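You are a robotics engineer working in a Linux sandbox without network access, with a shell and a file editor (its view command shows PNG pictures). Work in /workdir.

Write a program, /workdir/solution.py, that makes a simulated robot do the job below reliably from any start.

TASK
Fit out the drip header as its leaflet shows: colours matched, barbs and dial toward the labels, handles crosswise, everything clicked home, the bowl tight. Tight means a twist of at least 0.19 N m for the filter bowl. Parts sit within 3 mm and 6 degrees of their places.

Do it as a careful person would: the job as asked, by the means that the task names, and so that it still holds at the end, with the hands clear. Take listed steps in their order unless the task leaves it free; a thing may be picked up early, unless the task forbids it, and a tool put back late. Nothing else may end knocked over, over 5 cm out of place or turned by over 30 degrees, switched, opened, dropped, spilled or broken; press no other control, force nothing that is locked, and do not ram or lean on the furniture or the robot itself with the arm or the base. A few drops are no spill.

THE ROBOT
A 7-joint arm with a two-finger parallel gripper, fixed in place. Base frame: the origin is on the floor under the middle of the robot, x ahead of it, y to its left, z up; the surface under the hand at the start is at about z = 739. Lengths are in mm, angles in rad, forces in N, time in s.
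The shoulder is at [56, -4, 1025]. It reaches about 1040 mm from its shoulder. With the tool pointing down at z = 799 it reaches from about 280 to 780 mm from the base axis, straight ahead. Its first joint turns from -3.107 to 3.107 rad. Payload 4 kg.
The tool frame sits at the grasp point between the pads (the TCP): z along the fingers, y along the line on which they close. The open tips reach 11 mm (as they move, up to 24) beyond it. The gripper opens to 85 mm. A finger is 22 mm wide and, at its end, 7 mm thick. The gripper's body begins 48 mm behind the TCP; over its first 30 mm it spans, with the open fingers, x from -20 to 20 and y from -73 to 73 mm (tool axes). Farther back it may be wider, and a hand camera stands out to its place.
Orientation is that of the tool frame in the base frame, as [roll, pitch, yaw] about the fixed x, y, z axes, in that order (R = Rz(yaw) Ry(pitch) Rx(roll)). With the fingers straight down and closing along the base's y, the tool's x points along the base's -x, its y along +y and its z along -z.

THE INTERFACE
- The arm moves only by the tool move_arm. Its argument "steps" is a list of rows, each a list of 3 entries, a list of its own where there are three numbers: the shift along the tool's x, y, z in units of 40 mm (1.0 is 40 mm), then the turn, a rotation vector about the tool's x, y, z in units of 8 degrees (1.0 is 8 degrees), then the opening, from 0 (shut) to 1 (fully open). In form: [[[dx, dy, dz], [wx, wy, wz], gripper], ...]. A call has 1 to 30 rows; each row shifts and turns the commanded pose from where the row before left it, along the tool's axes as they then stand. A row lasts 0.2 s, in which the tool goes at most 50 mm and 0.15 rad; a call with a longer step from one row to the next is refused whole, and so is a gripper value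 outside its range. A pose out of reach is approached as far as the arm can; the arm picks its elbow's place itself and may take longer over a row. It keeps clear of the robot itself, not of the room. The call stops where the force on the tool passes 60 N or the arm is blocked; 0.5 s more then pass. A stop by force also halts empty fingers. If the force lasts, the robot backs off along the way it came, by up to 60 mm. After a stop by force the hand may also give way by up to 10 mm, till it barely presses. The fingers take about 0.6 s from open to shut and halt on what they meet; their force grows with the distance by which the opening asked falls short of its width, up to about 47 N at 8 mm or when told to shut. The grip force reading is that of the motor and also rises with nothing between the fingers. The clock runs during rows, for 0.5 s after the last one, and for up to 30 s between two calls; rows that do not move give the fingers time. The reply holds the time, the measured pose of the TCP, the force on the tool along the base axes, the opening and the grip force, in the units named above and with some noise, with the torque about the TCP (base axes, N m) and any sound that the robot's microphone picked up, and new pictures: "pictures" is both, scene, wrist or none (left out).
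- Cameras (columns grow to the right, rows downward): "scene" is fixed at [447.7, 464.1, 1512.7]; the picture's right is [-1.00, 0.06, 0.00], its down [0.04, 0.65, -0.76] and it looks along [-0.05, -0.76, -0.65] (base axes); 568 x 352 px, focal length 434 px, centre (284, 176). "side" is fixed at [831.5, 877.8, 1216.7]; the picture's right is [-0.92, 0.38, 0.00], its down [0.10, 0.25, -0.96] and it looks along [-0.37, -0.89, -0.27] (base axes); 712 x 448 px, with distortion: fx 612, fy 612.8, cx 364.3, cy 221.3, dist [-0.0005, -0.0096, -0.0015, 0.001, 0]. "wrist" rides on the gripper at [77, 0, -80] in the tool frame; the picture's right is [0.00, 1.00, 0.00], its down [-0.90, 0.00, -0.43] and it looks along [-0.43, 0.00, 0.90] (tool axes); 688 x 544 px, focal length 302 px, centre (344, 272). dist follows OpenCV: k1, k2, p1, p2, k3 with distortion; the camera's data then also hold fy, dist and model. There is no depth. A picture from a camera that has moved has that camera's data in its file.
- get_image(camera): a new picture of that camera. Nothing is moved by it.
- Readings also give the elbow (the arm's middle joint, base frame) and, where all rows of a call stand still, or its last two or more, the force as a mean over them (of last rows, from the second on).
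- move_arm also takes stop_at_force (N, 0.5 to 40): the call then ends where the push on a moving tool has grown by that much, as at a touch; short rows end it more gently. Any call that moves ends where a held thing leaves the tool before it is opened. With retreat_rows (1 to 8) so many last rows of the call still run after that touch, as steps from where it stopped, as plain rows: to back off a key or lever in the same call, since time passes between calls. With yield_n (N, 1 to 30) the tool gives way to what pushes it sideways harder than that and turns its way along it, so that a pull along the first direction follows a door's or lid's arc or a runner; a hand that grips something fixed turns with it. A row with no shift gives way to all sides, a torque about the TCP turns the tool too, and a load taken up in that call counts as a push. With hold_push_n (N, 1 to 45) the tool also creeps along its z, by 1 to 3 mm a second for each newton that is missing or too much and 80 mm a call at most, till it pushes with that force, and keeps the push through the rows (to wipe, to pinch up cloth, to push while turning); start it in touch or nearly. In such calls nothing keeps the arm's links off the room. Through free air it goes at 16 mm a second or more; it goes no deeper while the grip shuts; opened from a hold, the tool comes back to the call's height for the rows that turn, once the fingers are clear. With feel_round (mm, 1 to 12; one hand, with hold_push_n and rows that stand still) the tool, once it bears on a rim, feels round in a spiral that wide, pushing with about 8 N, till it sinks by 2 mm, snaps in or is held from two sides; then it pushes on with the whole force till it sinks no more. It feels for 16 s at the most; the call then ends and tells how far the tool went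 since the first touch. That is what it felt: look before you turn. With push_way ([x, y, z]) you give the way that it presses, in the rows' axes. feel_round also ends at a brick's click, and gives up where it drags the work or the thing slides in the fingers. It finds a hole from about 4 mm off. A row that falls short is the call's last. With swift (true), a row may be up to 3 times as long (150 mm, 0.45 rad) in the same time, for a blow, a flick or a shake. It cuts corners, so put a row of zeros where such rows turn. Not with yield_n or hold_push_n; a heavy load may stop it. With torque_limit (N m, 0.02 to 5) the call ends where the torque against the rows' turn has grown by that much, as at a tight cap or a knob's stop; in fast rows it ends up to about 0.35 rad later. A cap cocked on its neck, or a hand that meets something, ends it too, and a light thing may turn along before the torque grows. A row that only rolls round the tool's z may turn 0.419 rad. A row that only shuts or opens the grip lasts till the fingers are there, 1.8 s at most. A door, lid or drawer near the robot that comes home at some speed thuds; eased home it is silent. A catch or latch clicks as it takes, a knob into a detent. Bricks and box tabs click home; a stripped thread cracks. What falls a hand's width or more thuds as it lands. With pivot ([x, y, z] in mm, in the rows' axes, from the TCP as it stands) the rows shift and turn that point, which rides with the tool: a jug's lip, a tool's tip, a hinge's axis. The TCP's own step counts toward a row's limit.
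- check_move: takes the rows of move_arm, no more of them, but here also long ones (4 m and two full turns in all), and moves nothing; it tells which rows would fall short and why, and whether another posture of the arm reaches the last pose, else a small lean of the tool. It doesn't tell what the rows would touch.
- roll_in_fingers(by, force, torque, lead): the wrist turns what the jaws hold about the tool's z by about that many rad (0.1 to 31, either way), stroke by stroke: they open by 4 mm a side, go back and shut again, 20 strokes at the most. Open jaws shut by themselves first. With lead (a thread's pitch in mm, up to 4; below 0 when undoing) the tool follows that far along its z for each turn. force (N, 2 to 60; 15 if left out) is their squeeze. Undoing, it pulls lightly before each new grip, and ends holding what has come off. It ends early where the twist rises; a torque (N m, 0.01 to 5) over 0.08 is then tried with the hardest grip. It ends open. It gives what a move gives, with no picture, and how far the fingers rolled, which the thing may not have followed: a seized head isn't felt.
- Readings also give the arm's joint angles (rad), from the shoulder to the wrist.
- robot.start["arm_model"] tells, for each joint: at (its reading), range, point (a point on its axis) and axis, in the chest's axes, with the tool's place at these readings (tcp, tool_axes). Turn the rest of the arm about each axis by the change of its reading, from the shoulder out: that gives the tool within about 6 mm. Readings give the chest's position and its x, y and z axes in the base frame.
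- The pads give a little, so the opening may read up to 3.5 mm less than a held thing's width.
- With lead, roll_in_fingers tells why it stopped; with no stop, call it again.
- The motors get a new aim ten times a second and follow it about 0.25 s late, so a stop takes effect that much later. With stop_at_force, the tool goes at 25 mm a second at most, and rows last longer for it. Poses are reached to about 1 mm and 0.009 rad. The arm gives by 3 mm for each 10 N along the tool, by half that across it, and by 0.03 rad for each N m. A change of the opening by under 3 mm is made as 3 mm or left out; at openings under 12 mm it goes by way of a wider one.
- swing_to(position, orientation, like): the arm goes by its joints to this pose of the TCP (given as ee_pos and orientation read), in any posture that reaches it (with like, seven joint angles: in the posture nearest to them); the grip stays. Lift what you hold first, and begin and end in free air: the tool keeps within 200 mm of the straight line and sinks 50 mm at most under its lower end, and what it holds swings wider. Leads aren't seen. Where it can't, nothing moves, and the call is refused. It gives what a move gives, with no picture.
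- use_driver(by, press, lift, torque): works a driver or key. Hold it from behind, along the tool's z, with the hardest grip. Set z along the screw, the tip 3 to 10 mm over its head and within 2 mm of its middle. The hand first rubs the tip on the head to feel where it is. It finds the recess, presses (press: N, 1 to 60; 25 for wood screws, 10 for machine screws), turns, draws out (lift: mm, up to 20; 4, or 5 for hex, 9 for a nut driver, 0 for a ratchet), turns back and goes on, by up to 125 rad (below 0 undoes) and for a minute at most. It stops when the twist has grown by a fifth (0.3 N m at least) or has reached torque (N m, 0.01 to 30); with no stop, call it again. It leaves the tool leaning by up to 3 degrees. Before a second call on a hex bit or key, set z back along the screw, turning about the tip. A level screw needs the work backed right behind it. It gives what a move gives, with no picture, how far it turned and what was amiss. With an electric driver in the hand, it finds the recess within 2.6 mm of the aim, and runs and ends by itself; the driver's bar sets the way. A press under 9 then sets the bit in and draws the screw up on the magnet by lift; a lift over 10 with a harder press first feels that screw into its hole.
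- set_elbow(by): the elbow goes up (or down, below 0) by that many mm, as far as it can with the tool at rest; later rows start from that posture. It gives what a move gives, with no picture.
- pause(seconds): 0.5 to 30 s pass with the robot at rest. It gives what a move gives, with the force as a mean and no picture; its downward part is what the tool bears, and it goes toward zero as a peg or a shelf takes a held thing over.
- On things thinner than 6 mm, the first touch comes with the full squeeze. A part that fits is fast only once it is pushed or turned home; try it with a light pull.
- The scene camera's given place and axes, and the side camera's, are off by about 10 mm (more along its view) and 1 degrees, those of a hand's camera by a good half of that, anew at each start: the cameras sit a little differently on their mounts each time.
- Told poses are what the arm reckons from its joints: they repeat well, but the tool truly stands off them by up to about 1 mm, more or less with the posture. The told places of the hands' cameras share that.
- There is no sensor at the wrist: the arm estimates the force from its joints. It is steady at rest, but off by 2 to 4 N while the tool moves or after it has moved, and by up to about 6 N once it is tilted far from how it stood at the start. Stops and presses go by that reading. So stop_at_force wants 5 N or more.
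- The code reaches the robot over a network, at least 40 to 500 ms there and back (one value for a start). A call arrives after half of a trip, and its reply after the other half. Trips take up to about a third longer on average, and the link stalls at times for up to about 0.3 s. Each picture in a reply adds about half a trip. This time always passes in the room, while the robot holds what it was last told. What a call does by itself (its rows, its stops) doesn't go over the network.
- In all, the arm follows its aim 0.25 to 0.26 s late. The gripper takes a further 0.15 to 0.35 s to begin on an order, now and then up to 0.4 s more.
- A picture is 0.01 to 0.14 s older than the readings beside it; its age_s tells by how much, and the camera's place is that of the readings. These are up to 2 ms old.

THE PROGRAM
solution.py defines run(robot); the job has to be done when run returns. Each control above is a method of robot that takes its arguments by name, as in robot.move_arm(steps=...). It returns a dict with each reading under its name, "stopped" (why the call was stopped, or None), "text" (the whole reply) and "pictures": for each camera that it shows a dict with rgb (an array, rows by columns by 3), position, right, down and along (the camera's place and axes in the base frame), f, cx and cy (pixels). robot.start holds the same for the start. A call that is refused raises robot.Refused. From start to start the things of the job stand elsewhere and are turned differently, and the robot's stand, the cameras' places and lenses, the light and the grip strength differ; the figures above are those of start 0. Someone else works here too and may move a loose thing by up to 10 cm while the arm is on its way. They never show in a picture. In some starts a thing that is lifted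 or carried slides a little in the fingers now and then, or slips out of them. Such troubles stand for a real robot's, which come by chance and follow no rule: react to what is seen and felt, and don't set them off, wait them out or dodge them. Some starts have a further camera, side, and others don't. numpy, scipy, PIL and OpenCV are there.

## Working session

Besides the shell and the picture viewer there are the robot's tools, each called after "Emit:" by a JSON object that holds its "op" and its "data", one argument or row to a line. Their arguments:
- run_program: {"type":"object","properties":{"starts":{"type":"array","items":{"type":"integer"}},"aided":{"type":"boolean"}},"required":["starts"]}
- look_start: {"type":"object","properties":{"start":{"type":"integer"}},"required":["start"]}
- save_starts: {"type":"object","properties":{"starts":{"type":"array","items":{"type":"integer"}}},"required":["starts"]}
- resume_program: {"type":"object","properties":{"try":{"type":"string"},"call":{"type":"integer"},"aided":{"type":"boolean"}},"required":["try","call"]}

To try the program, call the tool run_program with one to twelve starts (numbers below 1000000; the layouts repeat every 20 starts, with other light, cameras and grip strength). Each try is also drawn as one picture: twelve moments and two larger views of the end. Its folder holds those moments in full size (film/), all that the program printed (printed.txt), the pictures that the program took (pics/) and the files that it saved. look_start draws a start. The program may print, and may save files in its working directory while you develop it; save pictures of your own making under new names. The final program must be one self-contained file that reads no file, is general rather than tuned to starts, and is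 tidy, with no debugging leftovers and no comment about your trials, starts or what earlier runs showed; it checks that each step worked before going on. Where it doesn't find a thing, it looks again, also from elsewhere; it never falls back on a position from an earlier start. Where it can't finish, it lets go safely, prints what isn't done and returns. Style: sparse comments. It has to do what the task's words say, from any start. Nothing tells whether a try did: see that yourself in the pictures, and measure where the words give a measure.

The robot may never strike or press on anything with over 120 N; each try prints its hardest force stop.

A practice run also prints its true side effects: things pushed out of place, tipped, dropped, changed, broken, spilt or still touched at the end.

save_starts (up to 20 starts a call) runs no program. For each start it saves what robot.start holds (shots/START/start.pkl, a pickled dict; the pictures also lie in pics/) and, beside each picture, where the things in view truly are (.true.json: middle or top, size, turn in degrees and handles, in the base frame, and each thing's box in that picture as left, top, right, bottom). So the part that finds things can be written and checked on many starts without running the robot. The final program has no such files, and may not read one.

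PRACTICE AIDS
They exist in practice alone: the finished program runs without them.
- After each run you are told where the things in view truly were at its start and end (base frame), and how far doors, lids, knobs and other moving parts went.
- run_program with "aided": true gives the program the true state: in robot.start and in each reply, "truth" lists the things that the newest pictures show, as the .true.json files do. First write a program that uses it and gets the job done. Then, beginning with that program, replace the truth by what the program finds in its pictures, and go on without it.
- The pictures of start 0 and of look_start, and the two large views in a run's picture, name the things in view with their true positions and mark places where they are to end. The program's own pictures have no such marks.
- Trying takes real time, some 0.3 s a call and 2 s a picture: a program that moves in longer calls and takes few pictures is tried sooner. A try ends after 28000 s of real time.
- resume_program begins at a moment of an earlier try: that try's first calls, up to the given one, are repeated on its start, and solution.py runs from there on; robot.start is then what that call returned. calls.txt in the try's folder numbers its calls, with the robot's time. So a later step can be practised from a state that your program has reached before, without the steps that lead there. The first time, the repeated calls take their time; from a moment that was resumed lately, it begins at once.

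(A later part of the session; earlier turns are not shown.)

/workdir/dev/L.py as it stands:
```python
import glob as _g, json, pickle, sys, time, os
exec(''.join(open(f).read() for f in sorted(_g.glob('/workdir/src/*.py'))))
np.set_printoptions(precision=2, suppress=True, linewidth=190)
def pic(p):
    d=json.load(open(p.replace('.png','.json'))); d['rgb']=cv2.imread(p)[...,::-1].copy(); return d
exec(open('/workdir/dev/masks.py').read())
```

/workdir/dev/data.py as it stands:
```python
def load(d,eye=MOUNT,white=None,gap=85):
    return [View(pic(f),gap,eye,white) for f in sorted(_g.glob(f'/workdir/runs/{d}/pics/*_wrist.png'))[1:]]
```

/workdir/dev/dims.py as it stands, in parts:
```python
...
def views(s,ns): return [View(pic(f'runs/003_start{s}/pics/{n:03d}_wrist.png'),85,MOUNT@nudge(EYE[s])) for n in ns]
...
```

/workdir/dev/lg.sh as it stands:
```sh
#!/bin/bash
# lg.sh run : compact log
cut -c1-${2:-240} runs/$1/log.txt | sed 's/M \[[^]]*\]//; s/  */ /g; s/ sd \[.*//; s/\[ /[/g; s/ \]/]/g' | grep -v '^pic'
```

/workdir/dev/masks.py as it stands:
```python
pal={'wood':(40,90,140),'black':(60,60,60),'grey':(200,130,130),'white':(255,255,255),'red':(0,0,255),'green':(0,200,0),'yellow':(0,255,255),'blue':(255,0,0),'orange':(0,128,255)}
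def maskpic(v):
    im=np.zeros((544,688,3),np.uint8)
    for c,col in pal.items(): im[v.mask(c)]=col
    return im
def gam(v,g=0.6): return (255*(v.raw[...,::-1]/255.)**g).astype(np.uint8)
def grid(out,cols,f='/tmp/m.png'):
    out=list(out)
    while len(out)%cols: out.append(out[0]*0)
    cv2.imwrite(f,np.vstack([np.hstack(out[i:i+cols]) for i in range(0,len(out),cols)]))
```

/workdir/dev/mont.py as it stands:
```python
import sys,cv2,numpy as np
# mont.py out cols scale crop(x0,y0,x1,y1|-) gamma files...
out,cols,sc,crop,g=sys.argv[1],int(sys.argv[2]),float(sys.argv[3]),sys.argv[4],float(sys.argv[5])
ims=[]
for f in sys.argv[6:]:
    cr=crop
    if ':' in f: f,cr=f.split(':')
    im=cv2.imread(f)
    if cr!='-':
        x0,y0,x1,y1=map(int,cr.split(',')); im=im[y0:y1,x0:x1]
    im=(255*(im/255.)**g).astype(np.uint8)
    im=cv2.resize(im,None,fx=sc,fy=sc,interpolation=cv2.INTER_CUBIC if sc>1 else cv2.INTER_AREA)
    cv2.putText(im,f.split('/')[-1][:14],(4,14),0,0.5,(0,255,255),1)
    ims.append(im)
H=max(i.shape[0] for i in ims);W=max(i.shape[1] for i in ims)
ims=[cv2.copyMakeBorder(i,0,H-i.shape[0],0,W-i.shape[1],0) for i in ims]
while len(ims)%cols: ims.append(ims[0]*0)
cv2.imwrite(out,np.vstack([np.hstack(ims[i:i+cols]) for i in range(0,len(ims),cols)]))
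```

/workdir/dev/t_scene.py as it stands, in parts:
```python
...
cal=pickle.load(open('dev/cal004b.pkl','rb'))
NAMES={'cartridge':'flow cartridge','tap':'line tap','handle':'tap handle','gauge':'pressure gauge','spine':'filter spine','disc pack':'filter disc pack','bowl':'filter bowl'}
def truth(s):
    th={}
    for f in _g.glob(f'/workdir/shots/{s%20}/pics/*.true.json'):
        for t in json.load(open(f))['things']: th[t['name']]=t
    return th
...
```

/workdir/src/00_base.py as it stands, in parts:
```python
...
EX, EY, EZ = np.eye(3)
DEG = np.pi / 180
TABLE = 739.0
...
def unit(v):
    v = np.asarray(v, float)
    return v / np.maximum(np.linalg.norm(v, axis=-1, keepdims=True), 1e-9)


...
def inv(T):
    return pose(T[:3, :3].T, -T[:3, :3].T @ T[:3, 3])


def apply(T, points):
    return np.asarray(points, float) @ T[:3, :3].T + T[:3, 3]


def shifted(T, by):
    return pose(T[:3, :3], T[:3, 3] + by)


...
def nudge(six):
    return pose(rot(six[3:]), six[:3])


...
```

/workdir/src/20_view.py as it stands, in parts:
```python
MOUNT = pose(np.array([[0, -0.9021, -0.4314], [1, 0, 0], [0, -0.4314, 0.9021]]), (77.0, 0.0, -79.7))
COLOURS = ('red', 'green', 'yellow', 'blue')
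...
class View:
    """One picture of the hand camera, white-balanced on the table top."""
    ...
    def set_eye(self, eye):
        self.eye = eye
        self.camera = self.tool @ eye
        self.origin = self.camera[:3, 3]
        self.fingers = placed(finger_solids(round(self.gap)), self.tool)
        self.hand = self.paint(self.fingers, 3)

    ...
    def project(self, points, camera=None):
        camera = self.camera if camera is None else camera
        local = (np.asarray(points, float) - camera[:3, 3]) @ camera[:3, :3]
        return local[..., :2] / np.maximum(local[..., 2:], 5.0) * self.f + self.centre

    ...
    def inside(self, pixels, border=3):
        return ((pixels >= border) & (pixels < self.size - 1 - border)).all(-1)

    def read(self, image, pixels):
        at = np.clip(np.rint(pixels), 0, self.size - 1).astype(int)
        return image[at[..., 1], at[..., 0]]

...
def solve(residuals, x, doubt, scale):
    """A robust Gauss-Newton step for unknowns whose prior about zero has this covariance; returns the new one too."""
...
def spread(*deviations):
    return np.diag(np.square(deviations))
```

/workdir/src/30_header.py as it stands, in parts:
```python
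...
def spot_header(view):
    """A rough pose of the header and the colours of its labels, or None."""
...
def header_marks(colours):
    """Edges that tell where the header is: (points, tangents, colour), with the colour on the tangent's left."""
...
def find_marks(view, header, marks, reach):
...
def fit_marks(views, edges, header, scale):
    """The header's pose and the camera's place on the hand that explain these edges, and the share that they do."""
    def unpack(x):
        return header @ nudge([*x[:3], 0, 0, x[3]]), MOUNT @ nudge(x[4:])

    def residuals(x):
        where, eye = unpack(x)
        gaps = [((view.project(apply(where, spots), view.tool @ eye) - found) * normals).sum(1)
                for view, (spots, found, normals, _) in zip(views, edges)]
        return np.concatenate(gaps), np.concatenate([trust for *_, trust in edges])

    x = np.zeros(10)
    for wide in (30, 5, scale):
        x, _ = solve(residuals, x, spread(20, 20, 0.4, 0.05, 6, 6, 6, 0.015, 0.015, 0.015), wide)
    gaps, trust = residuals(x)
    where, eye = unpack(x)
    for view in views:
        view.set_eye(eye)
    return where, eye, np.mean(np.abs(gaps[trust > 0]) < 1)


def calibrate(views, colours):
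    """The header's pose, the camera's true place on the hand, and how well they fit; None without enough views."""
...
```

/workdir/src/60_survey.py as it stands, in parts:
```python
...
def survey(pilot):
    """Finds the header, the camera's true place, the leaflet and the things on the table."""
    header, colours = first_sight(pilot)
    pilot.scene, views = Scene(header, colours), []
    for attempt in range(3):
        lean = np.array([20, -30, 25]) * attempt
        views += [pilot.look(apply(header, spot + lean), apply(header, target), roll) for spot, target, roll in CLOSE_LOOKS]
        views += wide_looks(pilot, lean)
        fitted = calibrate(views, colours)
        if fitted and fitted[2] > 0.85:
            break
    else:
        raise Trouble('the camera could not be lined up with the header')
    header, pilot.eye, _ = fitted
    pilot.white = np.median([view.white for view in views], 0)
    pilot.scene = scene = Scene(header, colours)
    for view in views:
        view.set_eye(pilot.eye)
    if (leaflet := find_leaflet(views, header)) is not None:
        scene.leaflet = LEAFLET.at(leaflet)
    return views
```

```bash
cd /workdir; for s in 5 6 13 14; do echo == $s; dev/lg.sh 008_start$s 520 | grep -v -e moved -e 'down True' -e '^ grip' ; done
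```

```text
== 5
green tap plan 3.12 tilts 37.60578336661374 52.5 52 52 [13.41 3.66 27.67] 0.5
 true green tap [416.17 192.15 14.29] yaw 28 tilt 90
 true green tap [416.17 192.15 88.29] yaw 28 tilt 90
 hold change (tool) [-0.38 -0.4 0.49] [-0.02 -0.57 -0.22] gap 32.8 est [415.51 193.55 87.84]
 true green tap [448.06 252.22 106.29] yaw -75 tilt 1
 hold change (tool) [-0.56 0.25 0.13] [-0.74 0.23 -0.81] gap 32.8 est [446.95 252.31 104.56]
 set t28.4 [458.06 256.15 -1.3] [0.35 -0.17 -75.05] F [-1.06 -0.07 2.3] gap 32.8 stopped in row 5: the force on the tool changed by as much as was asked; the commanded pose now lies on the row's line, as far along as the tool got
 open t29.7 [457.07 255.3 -1.3] [0.35 -0.17 -75.05] F [-1.41 -0.56 1.1] gap 52.0 
 true green tap [448.06 252.22 30.29] yaw -74 tilt 0
green tap plan 2.95 tilts 29.99999999999999 29.99999999999999 52 52 [1.62 -6.05 31.84] 0.5
 true green tap [448.06 252.22 30.29] yaw -74 tilt 0
 true green tap [448.77 251.51 105.29] yaw -75 tilt 0
 hold change (tool) [-0.25 0.84 0.65] [-0.17 0.37 0.27] gap 32.8 est [448.14 251.79 104.12]
 true green tap [196.74 -9.82 141.29] yaw 0 tilt 1
 hold change (tool) [0.88 0.16 -0.85] [0.41 -0.41 -0.45] gap 32.8 est [195.81 -10.76 140.39]
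 off(0, 0) t69.4 [195.71 -0.27 75.75] [-0.25 -0.08 0.39] F [-0.85 0.28 2.7] gap 32.8 
 felt t72.2 [195.94 0.75 58.92] [0.29 0.11 -0.1] F [-1.13 -1.55 3.9] gap 32.8 the tool went since the first touch: [0.1, -0.7, -12.5] | stopped in row 2: it sank and bears again, or is held from two sides; the commanded pose is now the measured one
 off(1.5, 0) t77.1 [196.61 -0.3 76.12] [0.3 0.06 -0.13] F [-0.35 0.5 0.8] gap 32.8 
 felt t85.7 [196.41 0.47 59.02] [-0.49 -0.09 -0.67] F [0.71 -0.28 3.] gap 32.8 the tool went since the first touch: [1.0, -0.3, 0.2] | stopped in row 2: it sank and bears again, or is held from two sides; the commanded pose is now the measured one
 off(-1.5, -1.5) t87.9 [194.04 -1.41 75.68] [-0.04 0.23 -0.1] F [-0.85 -1.41 1.5] gap 32.8 
 felt t99.9 [196.41 0.73 59.07] [0.6 0.5 -0.5] F [-2.41 -1.27 1.9] gap 32.8 the tool went since the first touch: [-1.0, -2.7, -12.8] | stopped in row 2: it sank and bears again, or is held from two sides; the commanded pose is now the measured one
 true green tap [196.74 -9.82 90.29] yaw 0 tilt 1
 push20 t102.1 [196.19 1.09 58.64] [1.12 0.79 -0.53] F [-2.91 -5.87 20.] gap 32.8 
 push30 t103.9 [196.08 1. 57.27] [1.34 0.85 -0.53] F [-2.27 -9.05 30.6] gap 32.8 heard: snap
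 open t106.1 [196.1 0.79 57.16] [1.23 0.82 -0.53] F [-1.34 -0.78 1.1] gap 52.0 
 true green tap [196.03 -10.53 89.29] yaw 0 tilt 0
green handle plan 1.51 tilts 0.002049696447885543 0.0 58 58 [0. 0. 27.06] 0.0
 true green handle [536.19 23.73 8.29] yaw 38 tilt 0
 true green handle [535.48 23.02 83.29] yaw 38 tilt 0
 hold change (tool) [-0.53 -0.17 0.73] [-0.01 -0.68 0.11] gap 40.0 est [535.01 22.67 82.27]
 true green handle [196.04 2.2 164.29] yaw 0 tilt 0
 hold change (tool) [-0.77 0.15 0.83] [-0.04 -0.76 -0.1] gap 40.0 est [195.9 1.34 163.02]
 off(0, 0) t138.1 [197. -0.12 122.51] [-0.09 -0.05 179.85] F [-0.78 -0.07 3.3] gap 40.0 
 felt t143.0 [196.6 -1.26 109.62] [0.27 0.85 179.85] F [0.07 -0.64 1.7] gap 40.0 the tool went since the first touch: [-0.9, 1.3, -7.7] | stopped in row 2: it sank and bears again, or is held from two sides; the commanded pose is now the measured one
 off(1.5, 0) t144.9 [197.58 0.03 123.1] [0.09 -0.32 179.85] F [-0.35 -1.06 0.2] gap 40.0 
 felt t151.7 [196.17 -1.25 109.42] [0.09 1.03 179.85] F [-0.43 -0.71 1.5] gap 40.0 the tool went since the first touch: [0.4, 1.9, -7.8] | stopped in row 2: it sank and bears again, or is held from two sides; the commanded pose is now the measured one
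 off(-1.5, -1.5) t156.5 [194.74 -1.42 123.4] [-0.54 -0.41 179.61] F [-0.71 -1.98 1.5] gap 40.0 
 felt t163.9 [196.53 -1.47 109.51] [0.27 0.4 179.74] F [-2.19 -1.06 3.9] gap 40.0 the tool went since the first touch: [-1.6, -1.5, -7.7] | stopped in row 2: it sank and bears again, or is held from two sides; the commanded pose is now the measured one
 true green handle [196.75 0.07 120.29] yaw 0 tilt 1
 push20 t166.1 [196.46 -0.6 108.91] [0.27 0.13 179.74] F [-1.56 -6.08 19.4] gap 40.0 
 push30 t168.0 [196.05 -0.73 107.8] [0.45 -0.59 179.8] F [-2.34 -9.97 29.9] gap 40.0 heard: snap
 open t169.7 [195.84 -0.2 107.7] [0.45 -0.68 179.8] F [-0.99 -0.14 2.7] gap 58.0 
 true green handle [196.75 0.07 119.29] yaw 0 tilt 0
== 6
bowl plan 2.26 tilts 38.94020666805475 52.49999999999999 68 68 [-0.23 8.12 62.8] 0.5
 true bowl [-56.03 184.47 27.03] yaw -22 tilt 92
 true bowl [-55.03 185.47 101.03] yaw -18 tilt 92
 hold change (tool) [1.79 -0.48 0.67] [-0.33 -1.49 -0.11] gap 50.0 est [-54.61 185.07 100.91]
 true bowl [-42.01 141.47 127.03] yaw -58 tilt 0
 hold change (tool) [-0.17 0.51 0.43] [0.04 0.68 0.22] gap 50.0 est [-42.08 141.07 128.41]
 set t39.2 [-42.29 141.37 0.65] [-0.3 0.15 -150.] F [2.1 -0.5 -0.7] gap 50.0 stopped in row 4: the force on the tool changed by as much as was asked; the commanded pose now lies on the row's line, as far along as the tool got
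 open t40.6 [-41.54 139.83 0.67] [0.29 -0.31 -150.01] F [1.3 -0.3 -1.4] gap 68.0 
 true bowl [-41.01 139.48 53.03] yaw -58 tilt 0
bowl plan 0.37 tilts 0.0 0.0 68 68 [0. 0. 71.43] 0.3
 true bowl [-41.01 139.48 53.03] yaw -58 tilt 0
 true bowl [-40.01 138.48 129.03] yaw -58 tilt 0
 hold change (tool) [-0.45 -0.47 0.29] [-0.63 0.33 0.13] gap 48.8 est [-40. 138.43 128.62]
 true bowl [-0.97 0.49 163.03] yaw -45 tilt 1
 hold change (tool) [0.33 -0.25 0.1] [-0.54 0.26 -0.83] gap 48.8 est [-0.65 0.7 163.03]
 off(0, 0) t65.4 [0.31 -0.04 73.23] [-0.12 0.02 -135.23] F [1.2 -0.1 -1.5] gap 48.8 
 felt t83.0 [0.47 0.04 66.53] [0.98 0.1 -136.25] F [-2.9 -0.2 3.] gap 48.5 the tool went since the first touch: [-0.1, 0.1, -0.3]
 off(1.5, 0) t87.4 [2.05 -0.09 73.23] [0.31 0.13 -134.65] F [-0.8 -0.8 -0.1] gap 48.5 
 felt t96.5 [0.63 -0.33 66.73] [0.81 0.31 -134.93] F [-0.1 0.1 0.1] gap 48.5 the tool went since the first touch: [-0.9, 1.5, -2.8] | stopped in row 2: it sank and bears again, or is held from two sides; the commanded pose is now the measured one
 off(-1.5, -1.5) t100.6 [0.87 -1.6 67.22] [0.4 -1.04 -135.22] F [1.19 18.1 -41.] gap 48.5 
 felt t118.7 [0.92 -3.41 66.95] [-0.35 -2.57 -137.63] F [-5.7 -6.6 7.4] gap 48.8 the tool went since the first touch: [-0.2, -0.2, -0.3]
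 off(0, 2.5) t123.3 [-0.28 3.05 72.63] [-0.35 0.22 -135.11] F [2.5 -0.7 -1.4] gap 48.5 
 felt t134.8 [0.75 -0.68 67.63] [0.64 0.67 -135.05] F [-0.7 0.6 -0.4] gap 48.5 the tool went since the first touch: [-4.3, -0.4, -3.2] | stopped in row 2: it sank and bears again, or is held from two sides; the commanded pose is now the measured one
 true bowl [0.03 -0.51 121.03] yaw -48 tilt 0
 turned t137.2 [0.75 -0.72 67.03] [-1.01 -0.36 179.28] F [0.5 -4.1 7.7] gap 48.5 
 turned t139.5 [0.18 -0.95 66.73] [-0.77 0.16 133.5] F [0. -1.8 9.3] gap 48.5 
 turned t141.7 [-0.24 -1.04 66.23] [-0.4 0.61 87.84] F [-1.7 1.4 8.4] gap 48.5 
 true bowl [0.03 -0.51 119.03] yaw 175 tilt 0
== 13
gauge plan 2.4 tilts 44.040035173454555 45.00000000000001 63 63 [0. 14.37 55.34] 0.0
 true gauge [110.35 -213.75 10.32] yaw -128 tilt 90
 true gauge [110.35 -213.75 86.32] yaw -128 tilt 90
 hold change (tool) [-0.06 0.56 1.43] [-0.07 1.63 -0.31] gap 44.8 est [109.09 -214.55 86.78]
 true gauge [67.5 0.28 141.32] yaw -60 tilt 6
 hold change (tool) [-0.58 0.44 0.32] [1.44 1.7 -1.38] gap 44.8 est [67.57 -0.3 141.41]
 off(0, 0) t35.6 [68.07 0.51 74.23] [-0.05 -0.15 -59.87] F [0.7 -0.7 1.3] gap 44.8 
 felt t42.5 [68. -5.01 59.55] [-2.21 0.29 -59.96] F [0.1 -2.2 1.2] gap 44.8 the tool went since the first touch: [-3.4, -0.7, -11.6] | stopped in row 2: it sank and bears again, or is held from two sides; the commanded pose is now the measured one
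 off(1.5, 0) t47.6 [69.19 0.33 74.58] [0.12 0.41 -59.98] F [1.6 -2.6 -0.6] gap 44.8 
 felt t65.2 [67.08 -1.76 68.85] [0.23 0.35 -61.07] F [3.2 -2.4 7.5] gap 44.8 the tool went since the first touch: [-2.6, 1.8, -1.6]
 off(-1.5, -1.5) t67.2 [66.45 -1.15 74.43] [-0.05 -0.15 -60.04] F [0.5 -1.2 -2.8] gap 44.8 
 felt t73.2 [70.01 3.46 55.98] [0.21 0.56 -59.97] F [0.5 -2.4 0.7] gap 44.8 the tool went since the first touch: [4.4, -4.0, -12.8] | stopped in row 2: it sank and bears again, or is held from two sides; the commanded pose is now the measured one
 off(0, 2.5) t75.6 [68.17 2.63 74.46] [-0.04 0.1 -59.9] F [1.1 0.4 -0.1] gap 44.8 
 felt t85.2 [69.26 7.37 46.88] [-0.14 0.8 -59.89] F [1.2 -1.9 1.] gap 44.5 the tool went since the first touch: [3.7, -0.8, -9.2] | stopped in row 2: it sank and bears again, or is held from two sides; the commanded pose is now the measured one
 true gauge [73.51 11.28 85.32] yaw -58 tilt 30
 open t87.0 [68.96 7.47 46.88] [-0.14 0.8 -59.89] F [0.9 -1.9 0.7] gap 63.3 
 true gauge [146.57 92.23 24.32] yaw 156 tilt 105
gauge plan 0.4 tilts 8.537736462515939e-07 8.537736462515939e-07 40 40 [0. 0. 54.43] 0.0
 true gauge [146.57 92.23 24.32] yaw 156 tilt 105
 true gauge [146.57 92.23 24.32] yaw 156 tilt 105
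 hold change (tool) [0.15 0.9 -0.16] [-0.16 0.12 1.28] gap 0.0 est [69.09 -0.72 167.54]
 true gauge [146.57 92.23 24.32] yaw 156 tilt 105
 hold change (tool) [0. 0. -0.] [0. 0. 0.] gap 0.0 est [68.16 -0.32 142.64]
 off(0, 0) t116.3 [67.55 -0.13 73.94] [-0.02 0.02 0.39] F [0.1 -2.4 0.] gap 0.0 
 felt t135.7 [67.74 -0.18 41.05] [0.55 0.23 0.44] F [-0.6 2.4 8.5] gap 0.0 the tool went since the first touch: [-0.5, -0.2, 0.1]
 off(1.5, 0) t139.5 [69.76 0.08 74.75] [0.21 0.01 -0.07] F [0.2 -2. -1.5] gap 0.0 
 felt t152.3 [69.56 0.34 40.95] [0.26 0.01 -0.07] F [1.3 -3.5 7.5] gap 0.0 
 off(-1.5, -1.5) t158.0 [65.65 -1.06 74.75] [0.26 0.01 0.44] F [0.8 -1.3 -0.3] gap 0.0 
 felt t177.3 [65.55 -1.15 40.95] [0.26 0.01 0.44] F [1.2 -3. 9.9] gap 0.0 the tool went since the first touch: [0.0, 0.0, 0.0]
 off(0, 2.5) t183.1 [68.04 2.6 74.34] [-0.2 0.14 -0.07] F [0.7 -2.8 -0.7] gap 0.0 
 felt t202.4 [71.08 3.25 40.64] [0.27 0.41 0.04] F [-2. 0.3 8.3] gap 0.0 the tool went since the first touch: [-0.6, -3.5, 0.0]
 true gauge [146.57 92.23 24.32] yaw 156 tilt 105
 push20 t204.9 [71.2 3.46 40.65] [0.5 0.29 0.04] F [-0.6 -3.4 21.] gap 0.0 
 push30 t206.9 [71.2 3.42 40.65] [0.56 0.29 0.04] F [0.6 -6. 29.4] gap 0.0 
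 push40 t208.8 [71.2 3.53 40.65] [0.67 0.28 -0.02] F [2.59 -10.1 40.7] gap 0.0 
 push45 t210.8 [71.2 3.53 40.65] [0.67 0.28 -0.02] F [3.39 -11.7 45.6] gap 0.0 
 open t213.3 [71.05 2.64 40.65] [0.27 0.12 0.04] F [1. -1.6 -0.6] gap 40.0 
 true gauge [146.57 92.23 24.32] yaw 156 tilt 105
== 14
spine plan 0.37 tilts 0.0 8.537736462515939e-07 33 33 [0. 0. 53.6] 0.3
 true spine [-244.06 -140.24 51.47] yaw -18 tilt 0
 true spine [-243.35 -139.53 127.47] yaw -18 tilt 0
 hold change (tool) [-0.06 -0.1 -0.52] [0.1 0.25 -0.18] gap 14.8 est [-242.87 -141.06 128.07]
 true spine [0.74 0.94 147.47] yaw -51 tilt 0
 hold change (tool) [0.48 0.52 -0.95] [-0.27 1.03 -0.37] gap 14.8 est [1.07 -0.56 148.32]
 off(0, 0) t26.8 [-0.47 0.34 72.81] [0.44 -0.32 105.42] F [-0.92 -1.2 -2.5] gap 14.8 
 felt t38.1 [-0.3 1.14 58.99] [3.15 -1.71 105.51] F [-0.99 0.28 0.3] gap 14.8 the tool went since the first touch: [-1.8, 0.5, -1.2] | heard: snap | stopped in row 2: it sank and bears again, or is held from two sides; the commanded pose is now the measured one
 off(1.5, 0) t43.5 [2.17 0.55 73.51] [0.05 -0.28 105.14] F [-0. -0.71 -2.3] gap 14.8 
 felt t47.2 [0.44 0.16 58.82] [0.7 -0.63 105.13] F [0.21 -0.07 0.1] gap 14.8 the tool went since the first touch: [0.3, 1.8, -11.9] | heard: snap | stopped in row 2: it sank and bears again, or is held from two sides; the commanded pose is now the measured one
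 off(-1.5, -1.5) t51.5 [-1.52 -1.43 72.81] [0.49 0.06 104.61] F [0.28 -0.28 -0.8] gap 14.8 
 felt t57.5 [0.63 0.15 58.32] [0.95 -0.32 104.61] F [-0.92 -0.21 0.2] gap 14.8 the tool went since the first touch: [-1.1, -2.1, -12.0] | heard: snap | stopped in row 2: it sank and bears again, or is held from two sides; the commanded pose is now the measured one
 off(0, 2.5) t62.8 [0.36 2.64 72.51] [0.14 -0.17 105.13] F [-0.21 0.5 -1.3] gap 14.8 
 felt t67.8 [0.39 -0.23 58.51] [0.44 -0.32 105.02] F [-0.21 1.34 -0.4] gap 14.8 the tool went since the first touch: [-2.4, 2.1, -11.9] | heard: snap | stopped in row 2: it sank and bears again, or is held from two sides; the commanded pose is now the measured one
 true spine [0.03 0.23 103.47] yaw -50 tilt 0
 push20 t70.4 [0.32 -0.16 58.51] [0.44 -0.32 105.02] F [2.26 -5.94 20.6] gap 14.8 
 push30 t72.4 [0.34 -0.03 58.52] [0.64 -0.49 105.02] F [3.67 -9.62 30.2] gap 14.8 
 push40 t74.5 [-0.47 2.92 49.03] [1.06 -0.82 105.01] F [4.09 -9.9 33.5] gap 14.8 
 push45 t76.5 [-0.57 2.9 49.02] [1.14 -0.72 105.01] F [5.29 -12.66 45.1] gap 14.8 
 open t78.8 [-0.56 3.09 49.33] [1.16 -0.9 105.01] F [-0.5 -0.64 -0.1] gap 33.2 
 true spine [0.03 0.23 103.47] yaw -48 tilt 0
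disc pack plan 0.44 tilts 0.019964149209058972 8.537736462515939e-07 54 54 [0. 0. 42.71] 0.3
 true disc pack [-183.84 -20.8 31.47] yaw 27 tilt 0
 true disc pack [-182.42 -20.8 105.47] yaw 26 tilt 0
 hold change (tool) [0.27 0.08 0.09] [-0.04 0.22 -0.14] gap 34.8 est [-182.89 -21.41 106.49]
 true disc pack [-0.67 0.94 201.47] yaw 1 tilt 0
 hold change (tool) [0.19 0.32 -0.12] [-0.05 0.18 0.44] gap 34.8 est [-0.33 0.91 202.41]
 off(1.5, 1.5) t106.9 [0.96 1.95 152.51] [0.06 -0.13 104.93] F [-0.71 -0.42 -1.6] gap 34.8 
 felt t119.7 [0.7 0.74 72.61] [-0.05 -0.05 104.93] F [-1.84 -2.69 -0.4] gap 34.8 
 true disc pack [0.74 0.94 104.47] yaw 1 tilt 0
 push10 t122.2 [0.8 0.87 70.11] [0.14 -0.02 104.93] F [-0.29 -5.8 10.1] gap 34.8 
 open t124.0 [0.8 0.87 70.21] [0.14 -0.02 104.93] F [-0.21 0.21 -0.7] gap 54.4 
 true disc pack [0.74 0.94 101.47] yaw 0 tilt 0
```

```bash
cd /workdir
ls runs/008_start13/pics | grep wrist.png | tr '\n' ' '; F=($(ls runs/008_start13/pics/*_wrist.png)); G=($(ls runs/006_start13/pics/*_wrist.png)); python3 dev/mont.py /tmp/m.png 3 1.5 194,200,494,500 0.55 ${F[1]} ${F[2]} ${F[4]} ${G[6]} ${G[8]} ${G[10]}
```

```text
000_wrist.png 003_wrist.png 010_wrist.png 014_wrist.png 017_wrist.png 042_wrist.png 045_wrist.png 048_wrist.png 053_wrist.png 056_wrist.png 059_wrist.png 087_wrist.png 095_wrist.png 
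```

View /tmp/m.png

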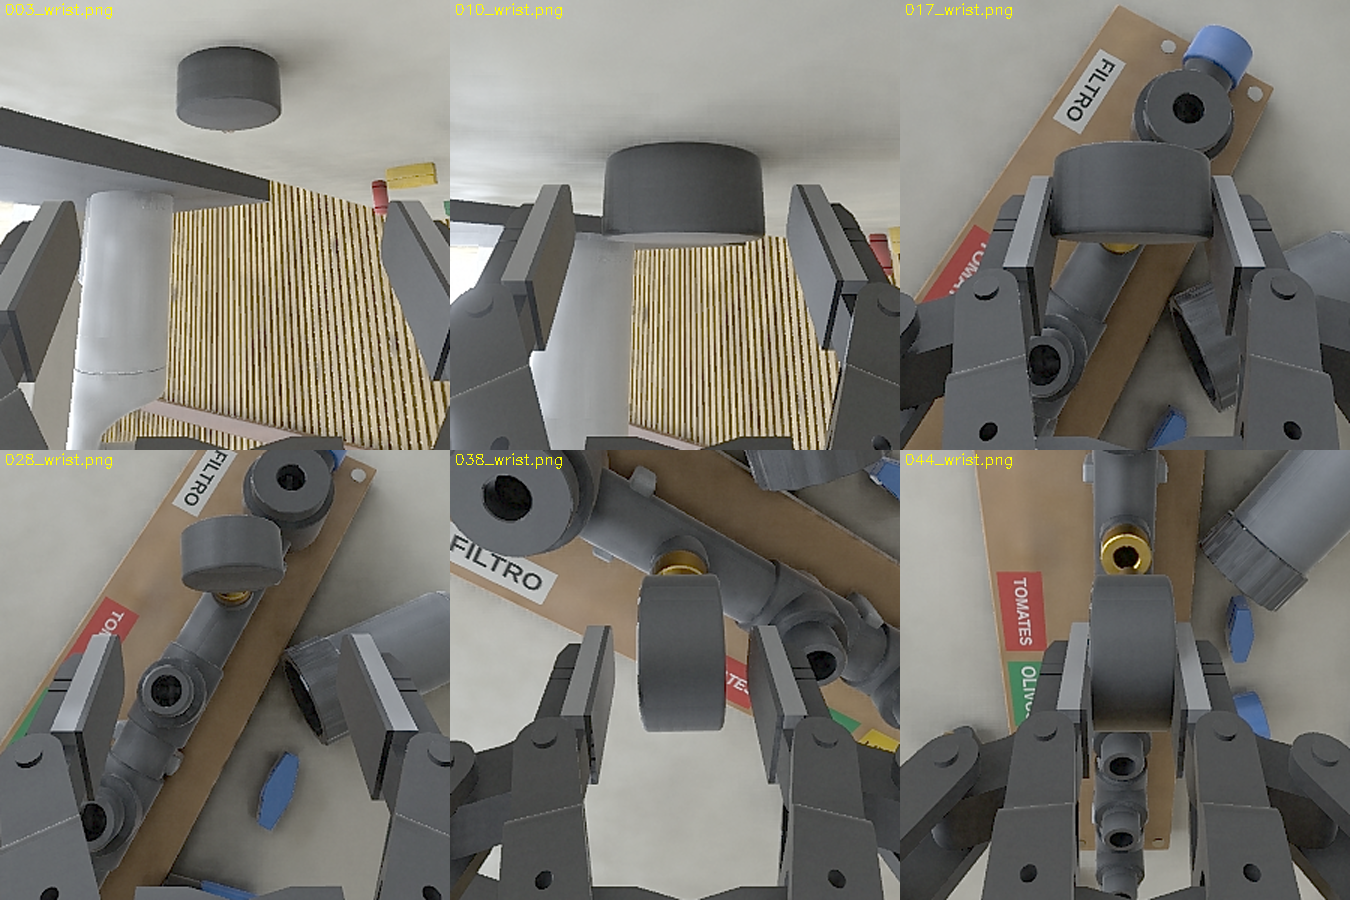

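```bash
cd /workdir && grep -l dist shots/*/pics/*wrist.json runs/005*/pics/000_wrist.json | wc -l; A=($(ls runs/007_start0/pics/*_wrist.png)); B=($(ls runs/008_start5/pics/*_wrist.png)); C=($(ls runs/008_start14/pics/*_wrist.png)); D=($(ls runs/008_start6/pics/*_wrist.png)); python3 dev/mont.py /tmp/m.png 5 1.4 244,220,444,480 0.6 ${A[2]} ${A[5]} ${A[8]} ${A[10]} ${A[13]} ${B[2]} ${B[7]} ${B[13]} ${B[17]} ${C[1]} ${C[2]} ${C[8]} ${D[1]} ${D[6]} ${D[7]}
```

```text
0
```

View /tmp/m.png

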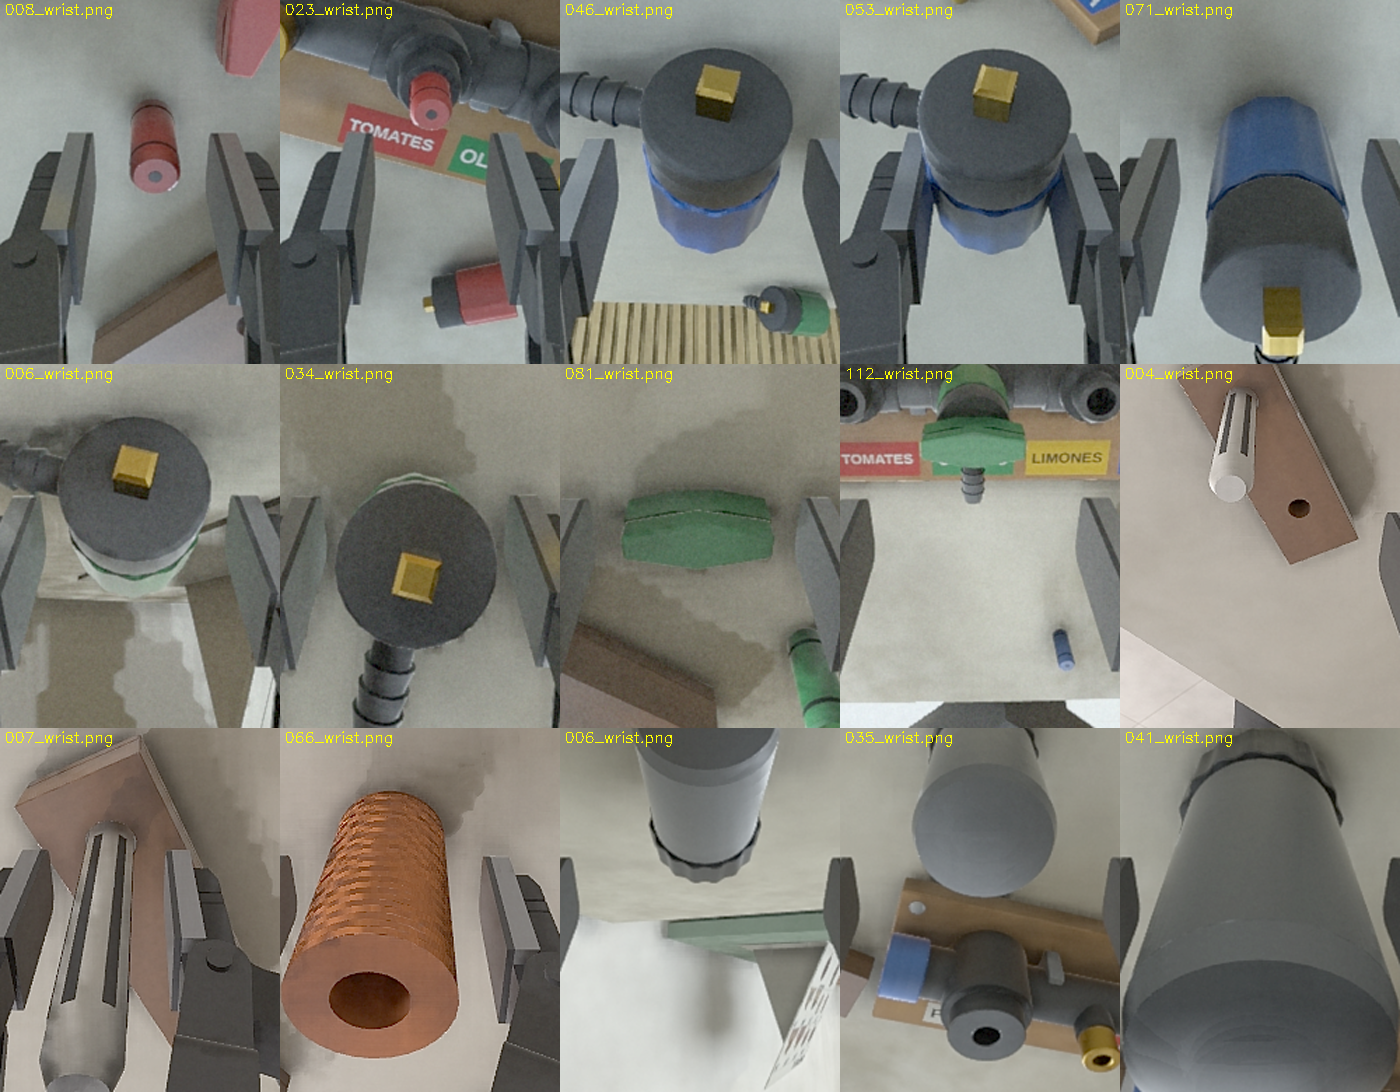

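```bash
cd /workdir && cat > /tmp/t4.py <<'EOF'
exec(open('/workdir/dev/L.py').read()); exec(open('/workdir/dev/data.py').read())
def fit2(views, edges, header, scale, sd):
    f0=views[0].f
    def unpack(x): return header @ nudge([*x[:3], 0, 0, x[3]]), MOUNT @ nudge(x[4:10])
    def residuals(x):
        where, eye = unpack(x); g=[]
        for view,(spots,found,normals,_) in zip(views,edges):
            p=view.project(apply(where,spots),view.tool@eye)-view.centre
            r2=(p**2).sum(1,keepdims=True)/f0**2
            g.append(((p*(1+x[10]+x[11]*r2)+view.centre+x[12:14]-found)*normals).sum(1)+x[14])
        return np.concatenate(g), np.concatenate([t for *_,t in edges])
    x=np.zeros(15)
    for wide in (30,5,2,scale,scale): x,C=solve(residuals,x,spread(20,20,*sd),wide)
    g,t=residuals(x)
    return x,np.mean(np.abs(g[t>0])<1),np.median(np.abs(g[t>0])),unpack(x)[0][2,3]
for s in (21,29,23,22,27):
    vs=load(f'005_start{s}')[:9]; H,eye,share=calibrate(vs,list(COLOURS)); marks=header_marks(list(COLOURS))
    used=[v for v in vs if spot_header(v)]; E=[find_marks(v,H,marks,2.5) for v in used]; H0=H.copy(); H0[2,3]=TABLE
    print(s,len(used),'share',round(share,2),'f',vs[0].f,H[2,3])
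    for name,sd in (('base',(0.4,.05,6,6,12,.015,.015,.015,1e-6,1e-6,1e-4,1e-4,1e-4)),('blur',(0.4,.05,6,6,12,.015,.015,.015,1e-6,1e-6,1e-4,1e-4,.5)),('f',(0.4,.05,6,6,12,.015,.015,.015,.02,1e-6,1e-4,1e-4,.5)),('all',(0.4,.05,6,6,12,.015,.015,.015,.02,.02,4,4,.5))):
        x,sh,med,z=fit2(used,E,H0,.7,sd); print('  ',name,round(sh,3),round(med,3),'z',round(z,1),x[4:7],x[7:10]/DEG,x[10:12]*100,x[12:])
EOF
OMP_NUM_THREADS=1 python3 /tmp/t4.py
```

```text
21 5 share 0.82 f 301.6 738.6007154066893
   base 0.815 0.377 z 738.8 [ 4.71  2.81 21.47] [-0.41  1.03  0.89] [0. 0.] [-0.  0. -0.]
   blur 0.807 0.372 z 738.8 [ 4.73  2.72 21.49] [-0.43  1.03  0.88] [0. 0.] [-0.    0.   -0.07]
   f 0.811 0.337 z 738.6 [ 4.7   3.06 19.96] [-0.36  1.02  0.88] [0.66 0.  ] [-0.    0.   -0.08]
   all 0.837 0.282 z 738.6 [ 4.41  3.87 19.24] [-0.38  0.75  0.89] [0.64 0.52] [-1.86  1.1  -0.07]
29 7 share 0.96 f 301.6 738.0035021061377
   base 0.953 0.232 z 738.3 [-0.64 -4.32 14.29] [ 0.35  0.76 -0.3 ] [ 0. -0.] [-0.  0.  0.]
   blur 0.954 0.234 z 738.3 [-0.64 -4.32 14.29] [ 0.35  0.76 -0.3 ] [ 0. -0.] [-0.    0.    0.01]
   f 0.961 0.231 z 738.4 [-0.62 -4.26 13.46] [ 0.34  0.77 -0.3 ] [ 0.23 -0.  ] [-0.    0.    0.01]
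   all 0.976 0.185 z 738.4 [-0.74 -3.48 11.98] [ 0.19  0.76 -0.29] [ 0.72 -0.12] [-0.15  1.63  0.01]
23 7 share 0.93 f 301.6 740.9934558485529
   base 0.922 0.311 z 739.9 [5.77 1.26 1.39] [ 0.3   0.05 -0.28] [ 0. -0.] [-0.  0. -0.]
   blur 0.922 0.312 z 739.9 [5.77 1.26 1.38] [ 0.3   0.05 -0.28] [ 0. -0.] [-0.  0. -0.]
   f 0.919 0.286 z 739.9 [ 5.72  1.28 -0.14] [ 0.28  0.06 -0.27] [ 0.46 -0.  ] [-0.  0. -0.]
   all 0.923 0.267 z 739.9 [ 5.59  1.69 -0.99] [ 0.18  0.04 -0.28] [ 0.8  -0.21] [-0.25  0.98  0.  ]
22 7 share 0.88 f 301.6 737.9710607783969
   base 0.869 0.381 z 738.3 [ 1.28 -1.58 -3.82] [-0.03  0.   -0.72] [0. 0.] [-0. -0. -0.]
   blur 0.872 0.366 z 738.3 [ 1.33 -1.61 -3.78] [-0.03 -0.01 -0.73] [0. 0.] [-0.  -0.  -0.1]
   f 0.902 0.346 z 738.3 [ 1.23 -1.24 -6.15] [ 0.    0.01 -0.74] [ 0.73 -0.  ] [-0.    0.   -0.12]
   all 0.904 0.312 z 738.4 [ 0.23 -1.03 -6.73] [-0.04 -0.11 -0.72] [ 0.91 -0.08] [-1.79  0.4  -0.14]
27 7 share 0.98 f 301.6 738.7859438407024
   base 0.98 0.275 z 738.9 [-1.42 -2.22 -5.96] [-0.15  0.08  0.27] [0. 0.] [-0.  0. -0.]
   blur 0.981 0.274 z 738.9 [-1.41 -2.23 -5.98] [-0.15  0.08  0.27] [0. 0.] [-0.    0.   -0.04]
   f 0.971 0.245 z 738.8 [-1.52 -2.49 -8.01] [-0.21  0.1   0.29] [ 0.66 -0.  ] [-0.    0.   -0.03]
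   all 0.968 0.214 z 738.7 [-1.8  -1.79 -9.5 ] [-0.35  0.09  0.3 ] [ 1.15 -0.15] [-0.37  1.56 -0.03]
```

```bash
cd /workdir && python3 - <<'EOF'
s=open('src/30_header.py').read()
s=s.replace("        return header @ nudge([*x[:3], 0, 0, x[3]]), MOUNT @ nudge(x[4:])","        return shifted(header, (TABLE - header[2, 3]) * EZ) @ nudge([*x[:3], 0, 0, x[3]]), MOUNT @ nudge(x[4:])")
s=s.replace("spread(20, 20, 0.4, 0.05, 6, 6, 6, 0.015, 0.015, 0.015)","spread(20, 20, 0.2, 0.05, 6, 6, 12, 0.015, 0.015, 0.015)")
open('src/30_header.py','w').write(s)
s=open('src/60_survey.py').read()
s=s.replace("fitted[2] > 0.85","fitted[2] > 0.65")
open('src/60_survey.py','w').write(s)
EOF
cat > dev/ds.py <<'EOF'
# dataset access: S = list of starts; get(s) -> (H, eye, views(survey), near views, truth)
exec(open('/workdir/dev/t_scene.py').read().split("if __name__")[0]); exec(open('/workdir/dev/data.py').read())
RUNS={s:'005' for s in (21,22,23,24,27,28,29,30)}
for d in sorted(_g.glob('/workdir/runs/*_start*')):
    if os.path.exists(d+'/survey.txt'): RUNS[int(d.split('start')[-1])]=os.path.basename(d)[:3]
S=[0,5,6,10,13,14]+sorted(RUNS)
def get(s):
    f=f'/workdir/dev/cal_{s}.pkl'
    if s<20:
        pics=pickle.load(open(f'/workdir/runs/004_start{s}/data.pkl','rb'))[1]
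        vs=[View(p,gap,MOUNT) for tag,gap,p,T in pics if tag in('survey','calib')]
        vs=[v for i,v in enumerate(vs) if i==0 or np.abs(v.tool-vs[i-1].tool).max()>5]; near=[]
    else:
        vs=load(f'{RUNS[s]}_start{s}'); vs,near=vs[:9],(vs[9:] if s!=21 else [])
    if not os.path.exists(f): pickle.dump(calibrate(vs,list(COLOURS)),open(f,'wb'))
    H,eye,_=pickle.load(open(f,'rb'))
    for v in vs+near: v.set_eye(eye)
    return H,eye,vs,near,truth(s)
def crop(im,v,p,half=110,size=170):
    c=v.project(p); r=half*v.f/((p-v.origin)@v.camera[:3,2]); k=size/(2*r)
    return cv2.warpAffine(im,np.array([[k,0,size/2-k*c[0]],[0,k,size/2-k*c[1]]]),(size,size),flags=cv2.INTER_CUBIC)
def bestview(vs,p):
    ok=[v for v in vs if v.inside(v.project(p),25) and not v.read(v.hand,v.project(p))]
    return min(ok,key=lambda v:np.linalg.norm(p-v.origin)/(unit(v.origin-p)[2])) if ok else None
EOF
cat > /tmp/t5.py <<'EOF'
exec(open('/workdir/dev/ds.py').read())
out=[]
for s in S:
    H,eye,vs,near,th=get(s); print(s,round(H[2,3],1),(inv(MOUNT)@eye)[:3,3],len(vs),flush=True)
    pts=[apply(H,(501,-57,19))]+[np.array(th[n]['centre']) if n in th else H[:3,3] for n in ('filter spine','filter bowl','pressure gauge')]
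    for p,h in zip(pts,(110,90,75,55)):
        v=bestview(vs,p) or vs[0]; a=crop(gam(v),v,p,h,100); cv2.putText(a,str(s),(2,12),0,.4,(0,255,255),1); out+=[a,crop(maskpic(v),v,p,h,100)]
grid(out,16)
EOF
OMP_NUM_THREADS=1 python3 /tmp/t5.py
```

```text
0 738.5 [-4.54  0.36  5.39] 7
5 738.9 [-0.56  1.51  3.51] 7
6 739.0 [-0.94  4.54  4.73] 7
10 738.9 [-0.87  4.04 -1.29] 8
13 739.1 [ -2.53  -2.54 -11.14] 6
14 739.1 [10.04  3.32  0.08] 7
21 738.9 [ 4.44  2.83 21.39] 9
22 738.7 [ 1.26 -1.32 -4.2 ] 9
23 739.3 [5.8  0.92 1.93] 9
24 738.9 [0.99 1.65 1.91] 9
27 738.9 [-1.43 -2.22 -6.03] 9
28 738.9 [-1.45  3.05  3.01] 9
29 738.7 [-0.6  -4.03 13.86] 9
30 738.8 [ 0.21  2.48 -2.72] 9
```

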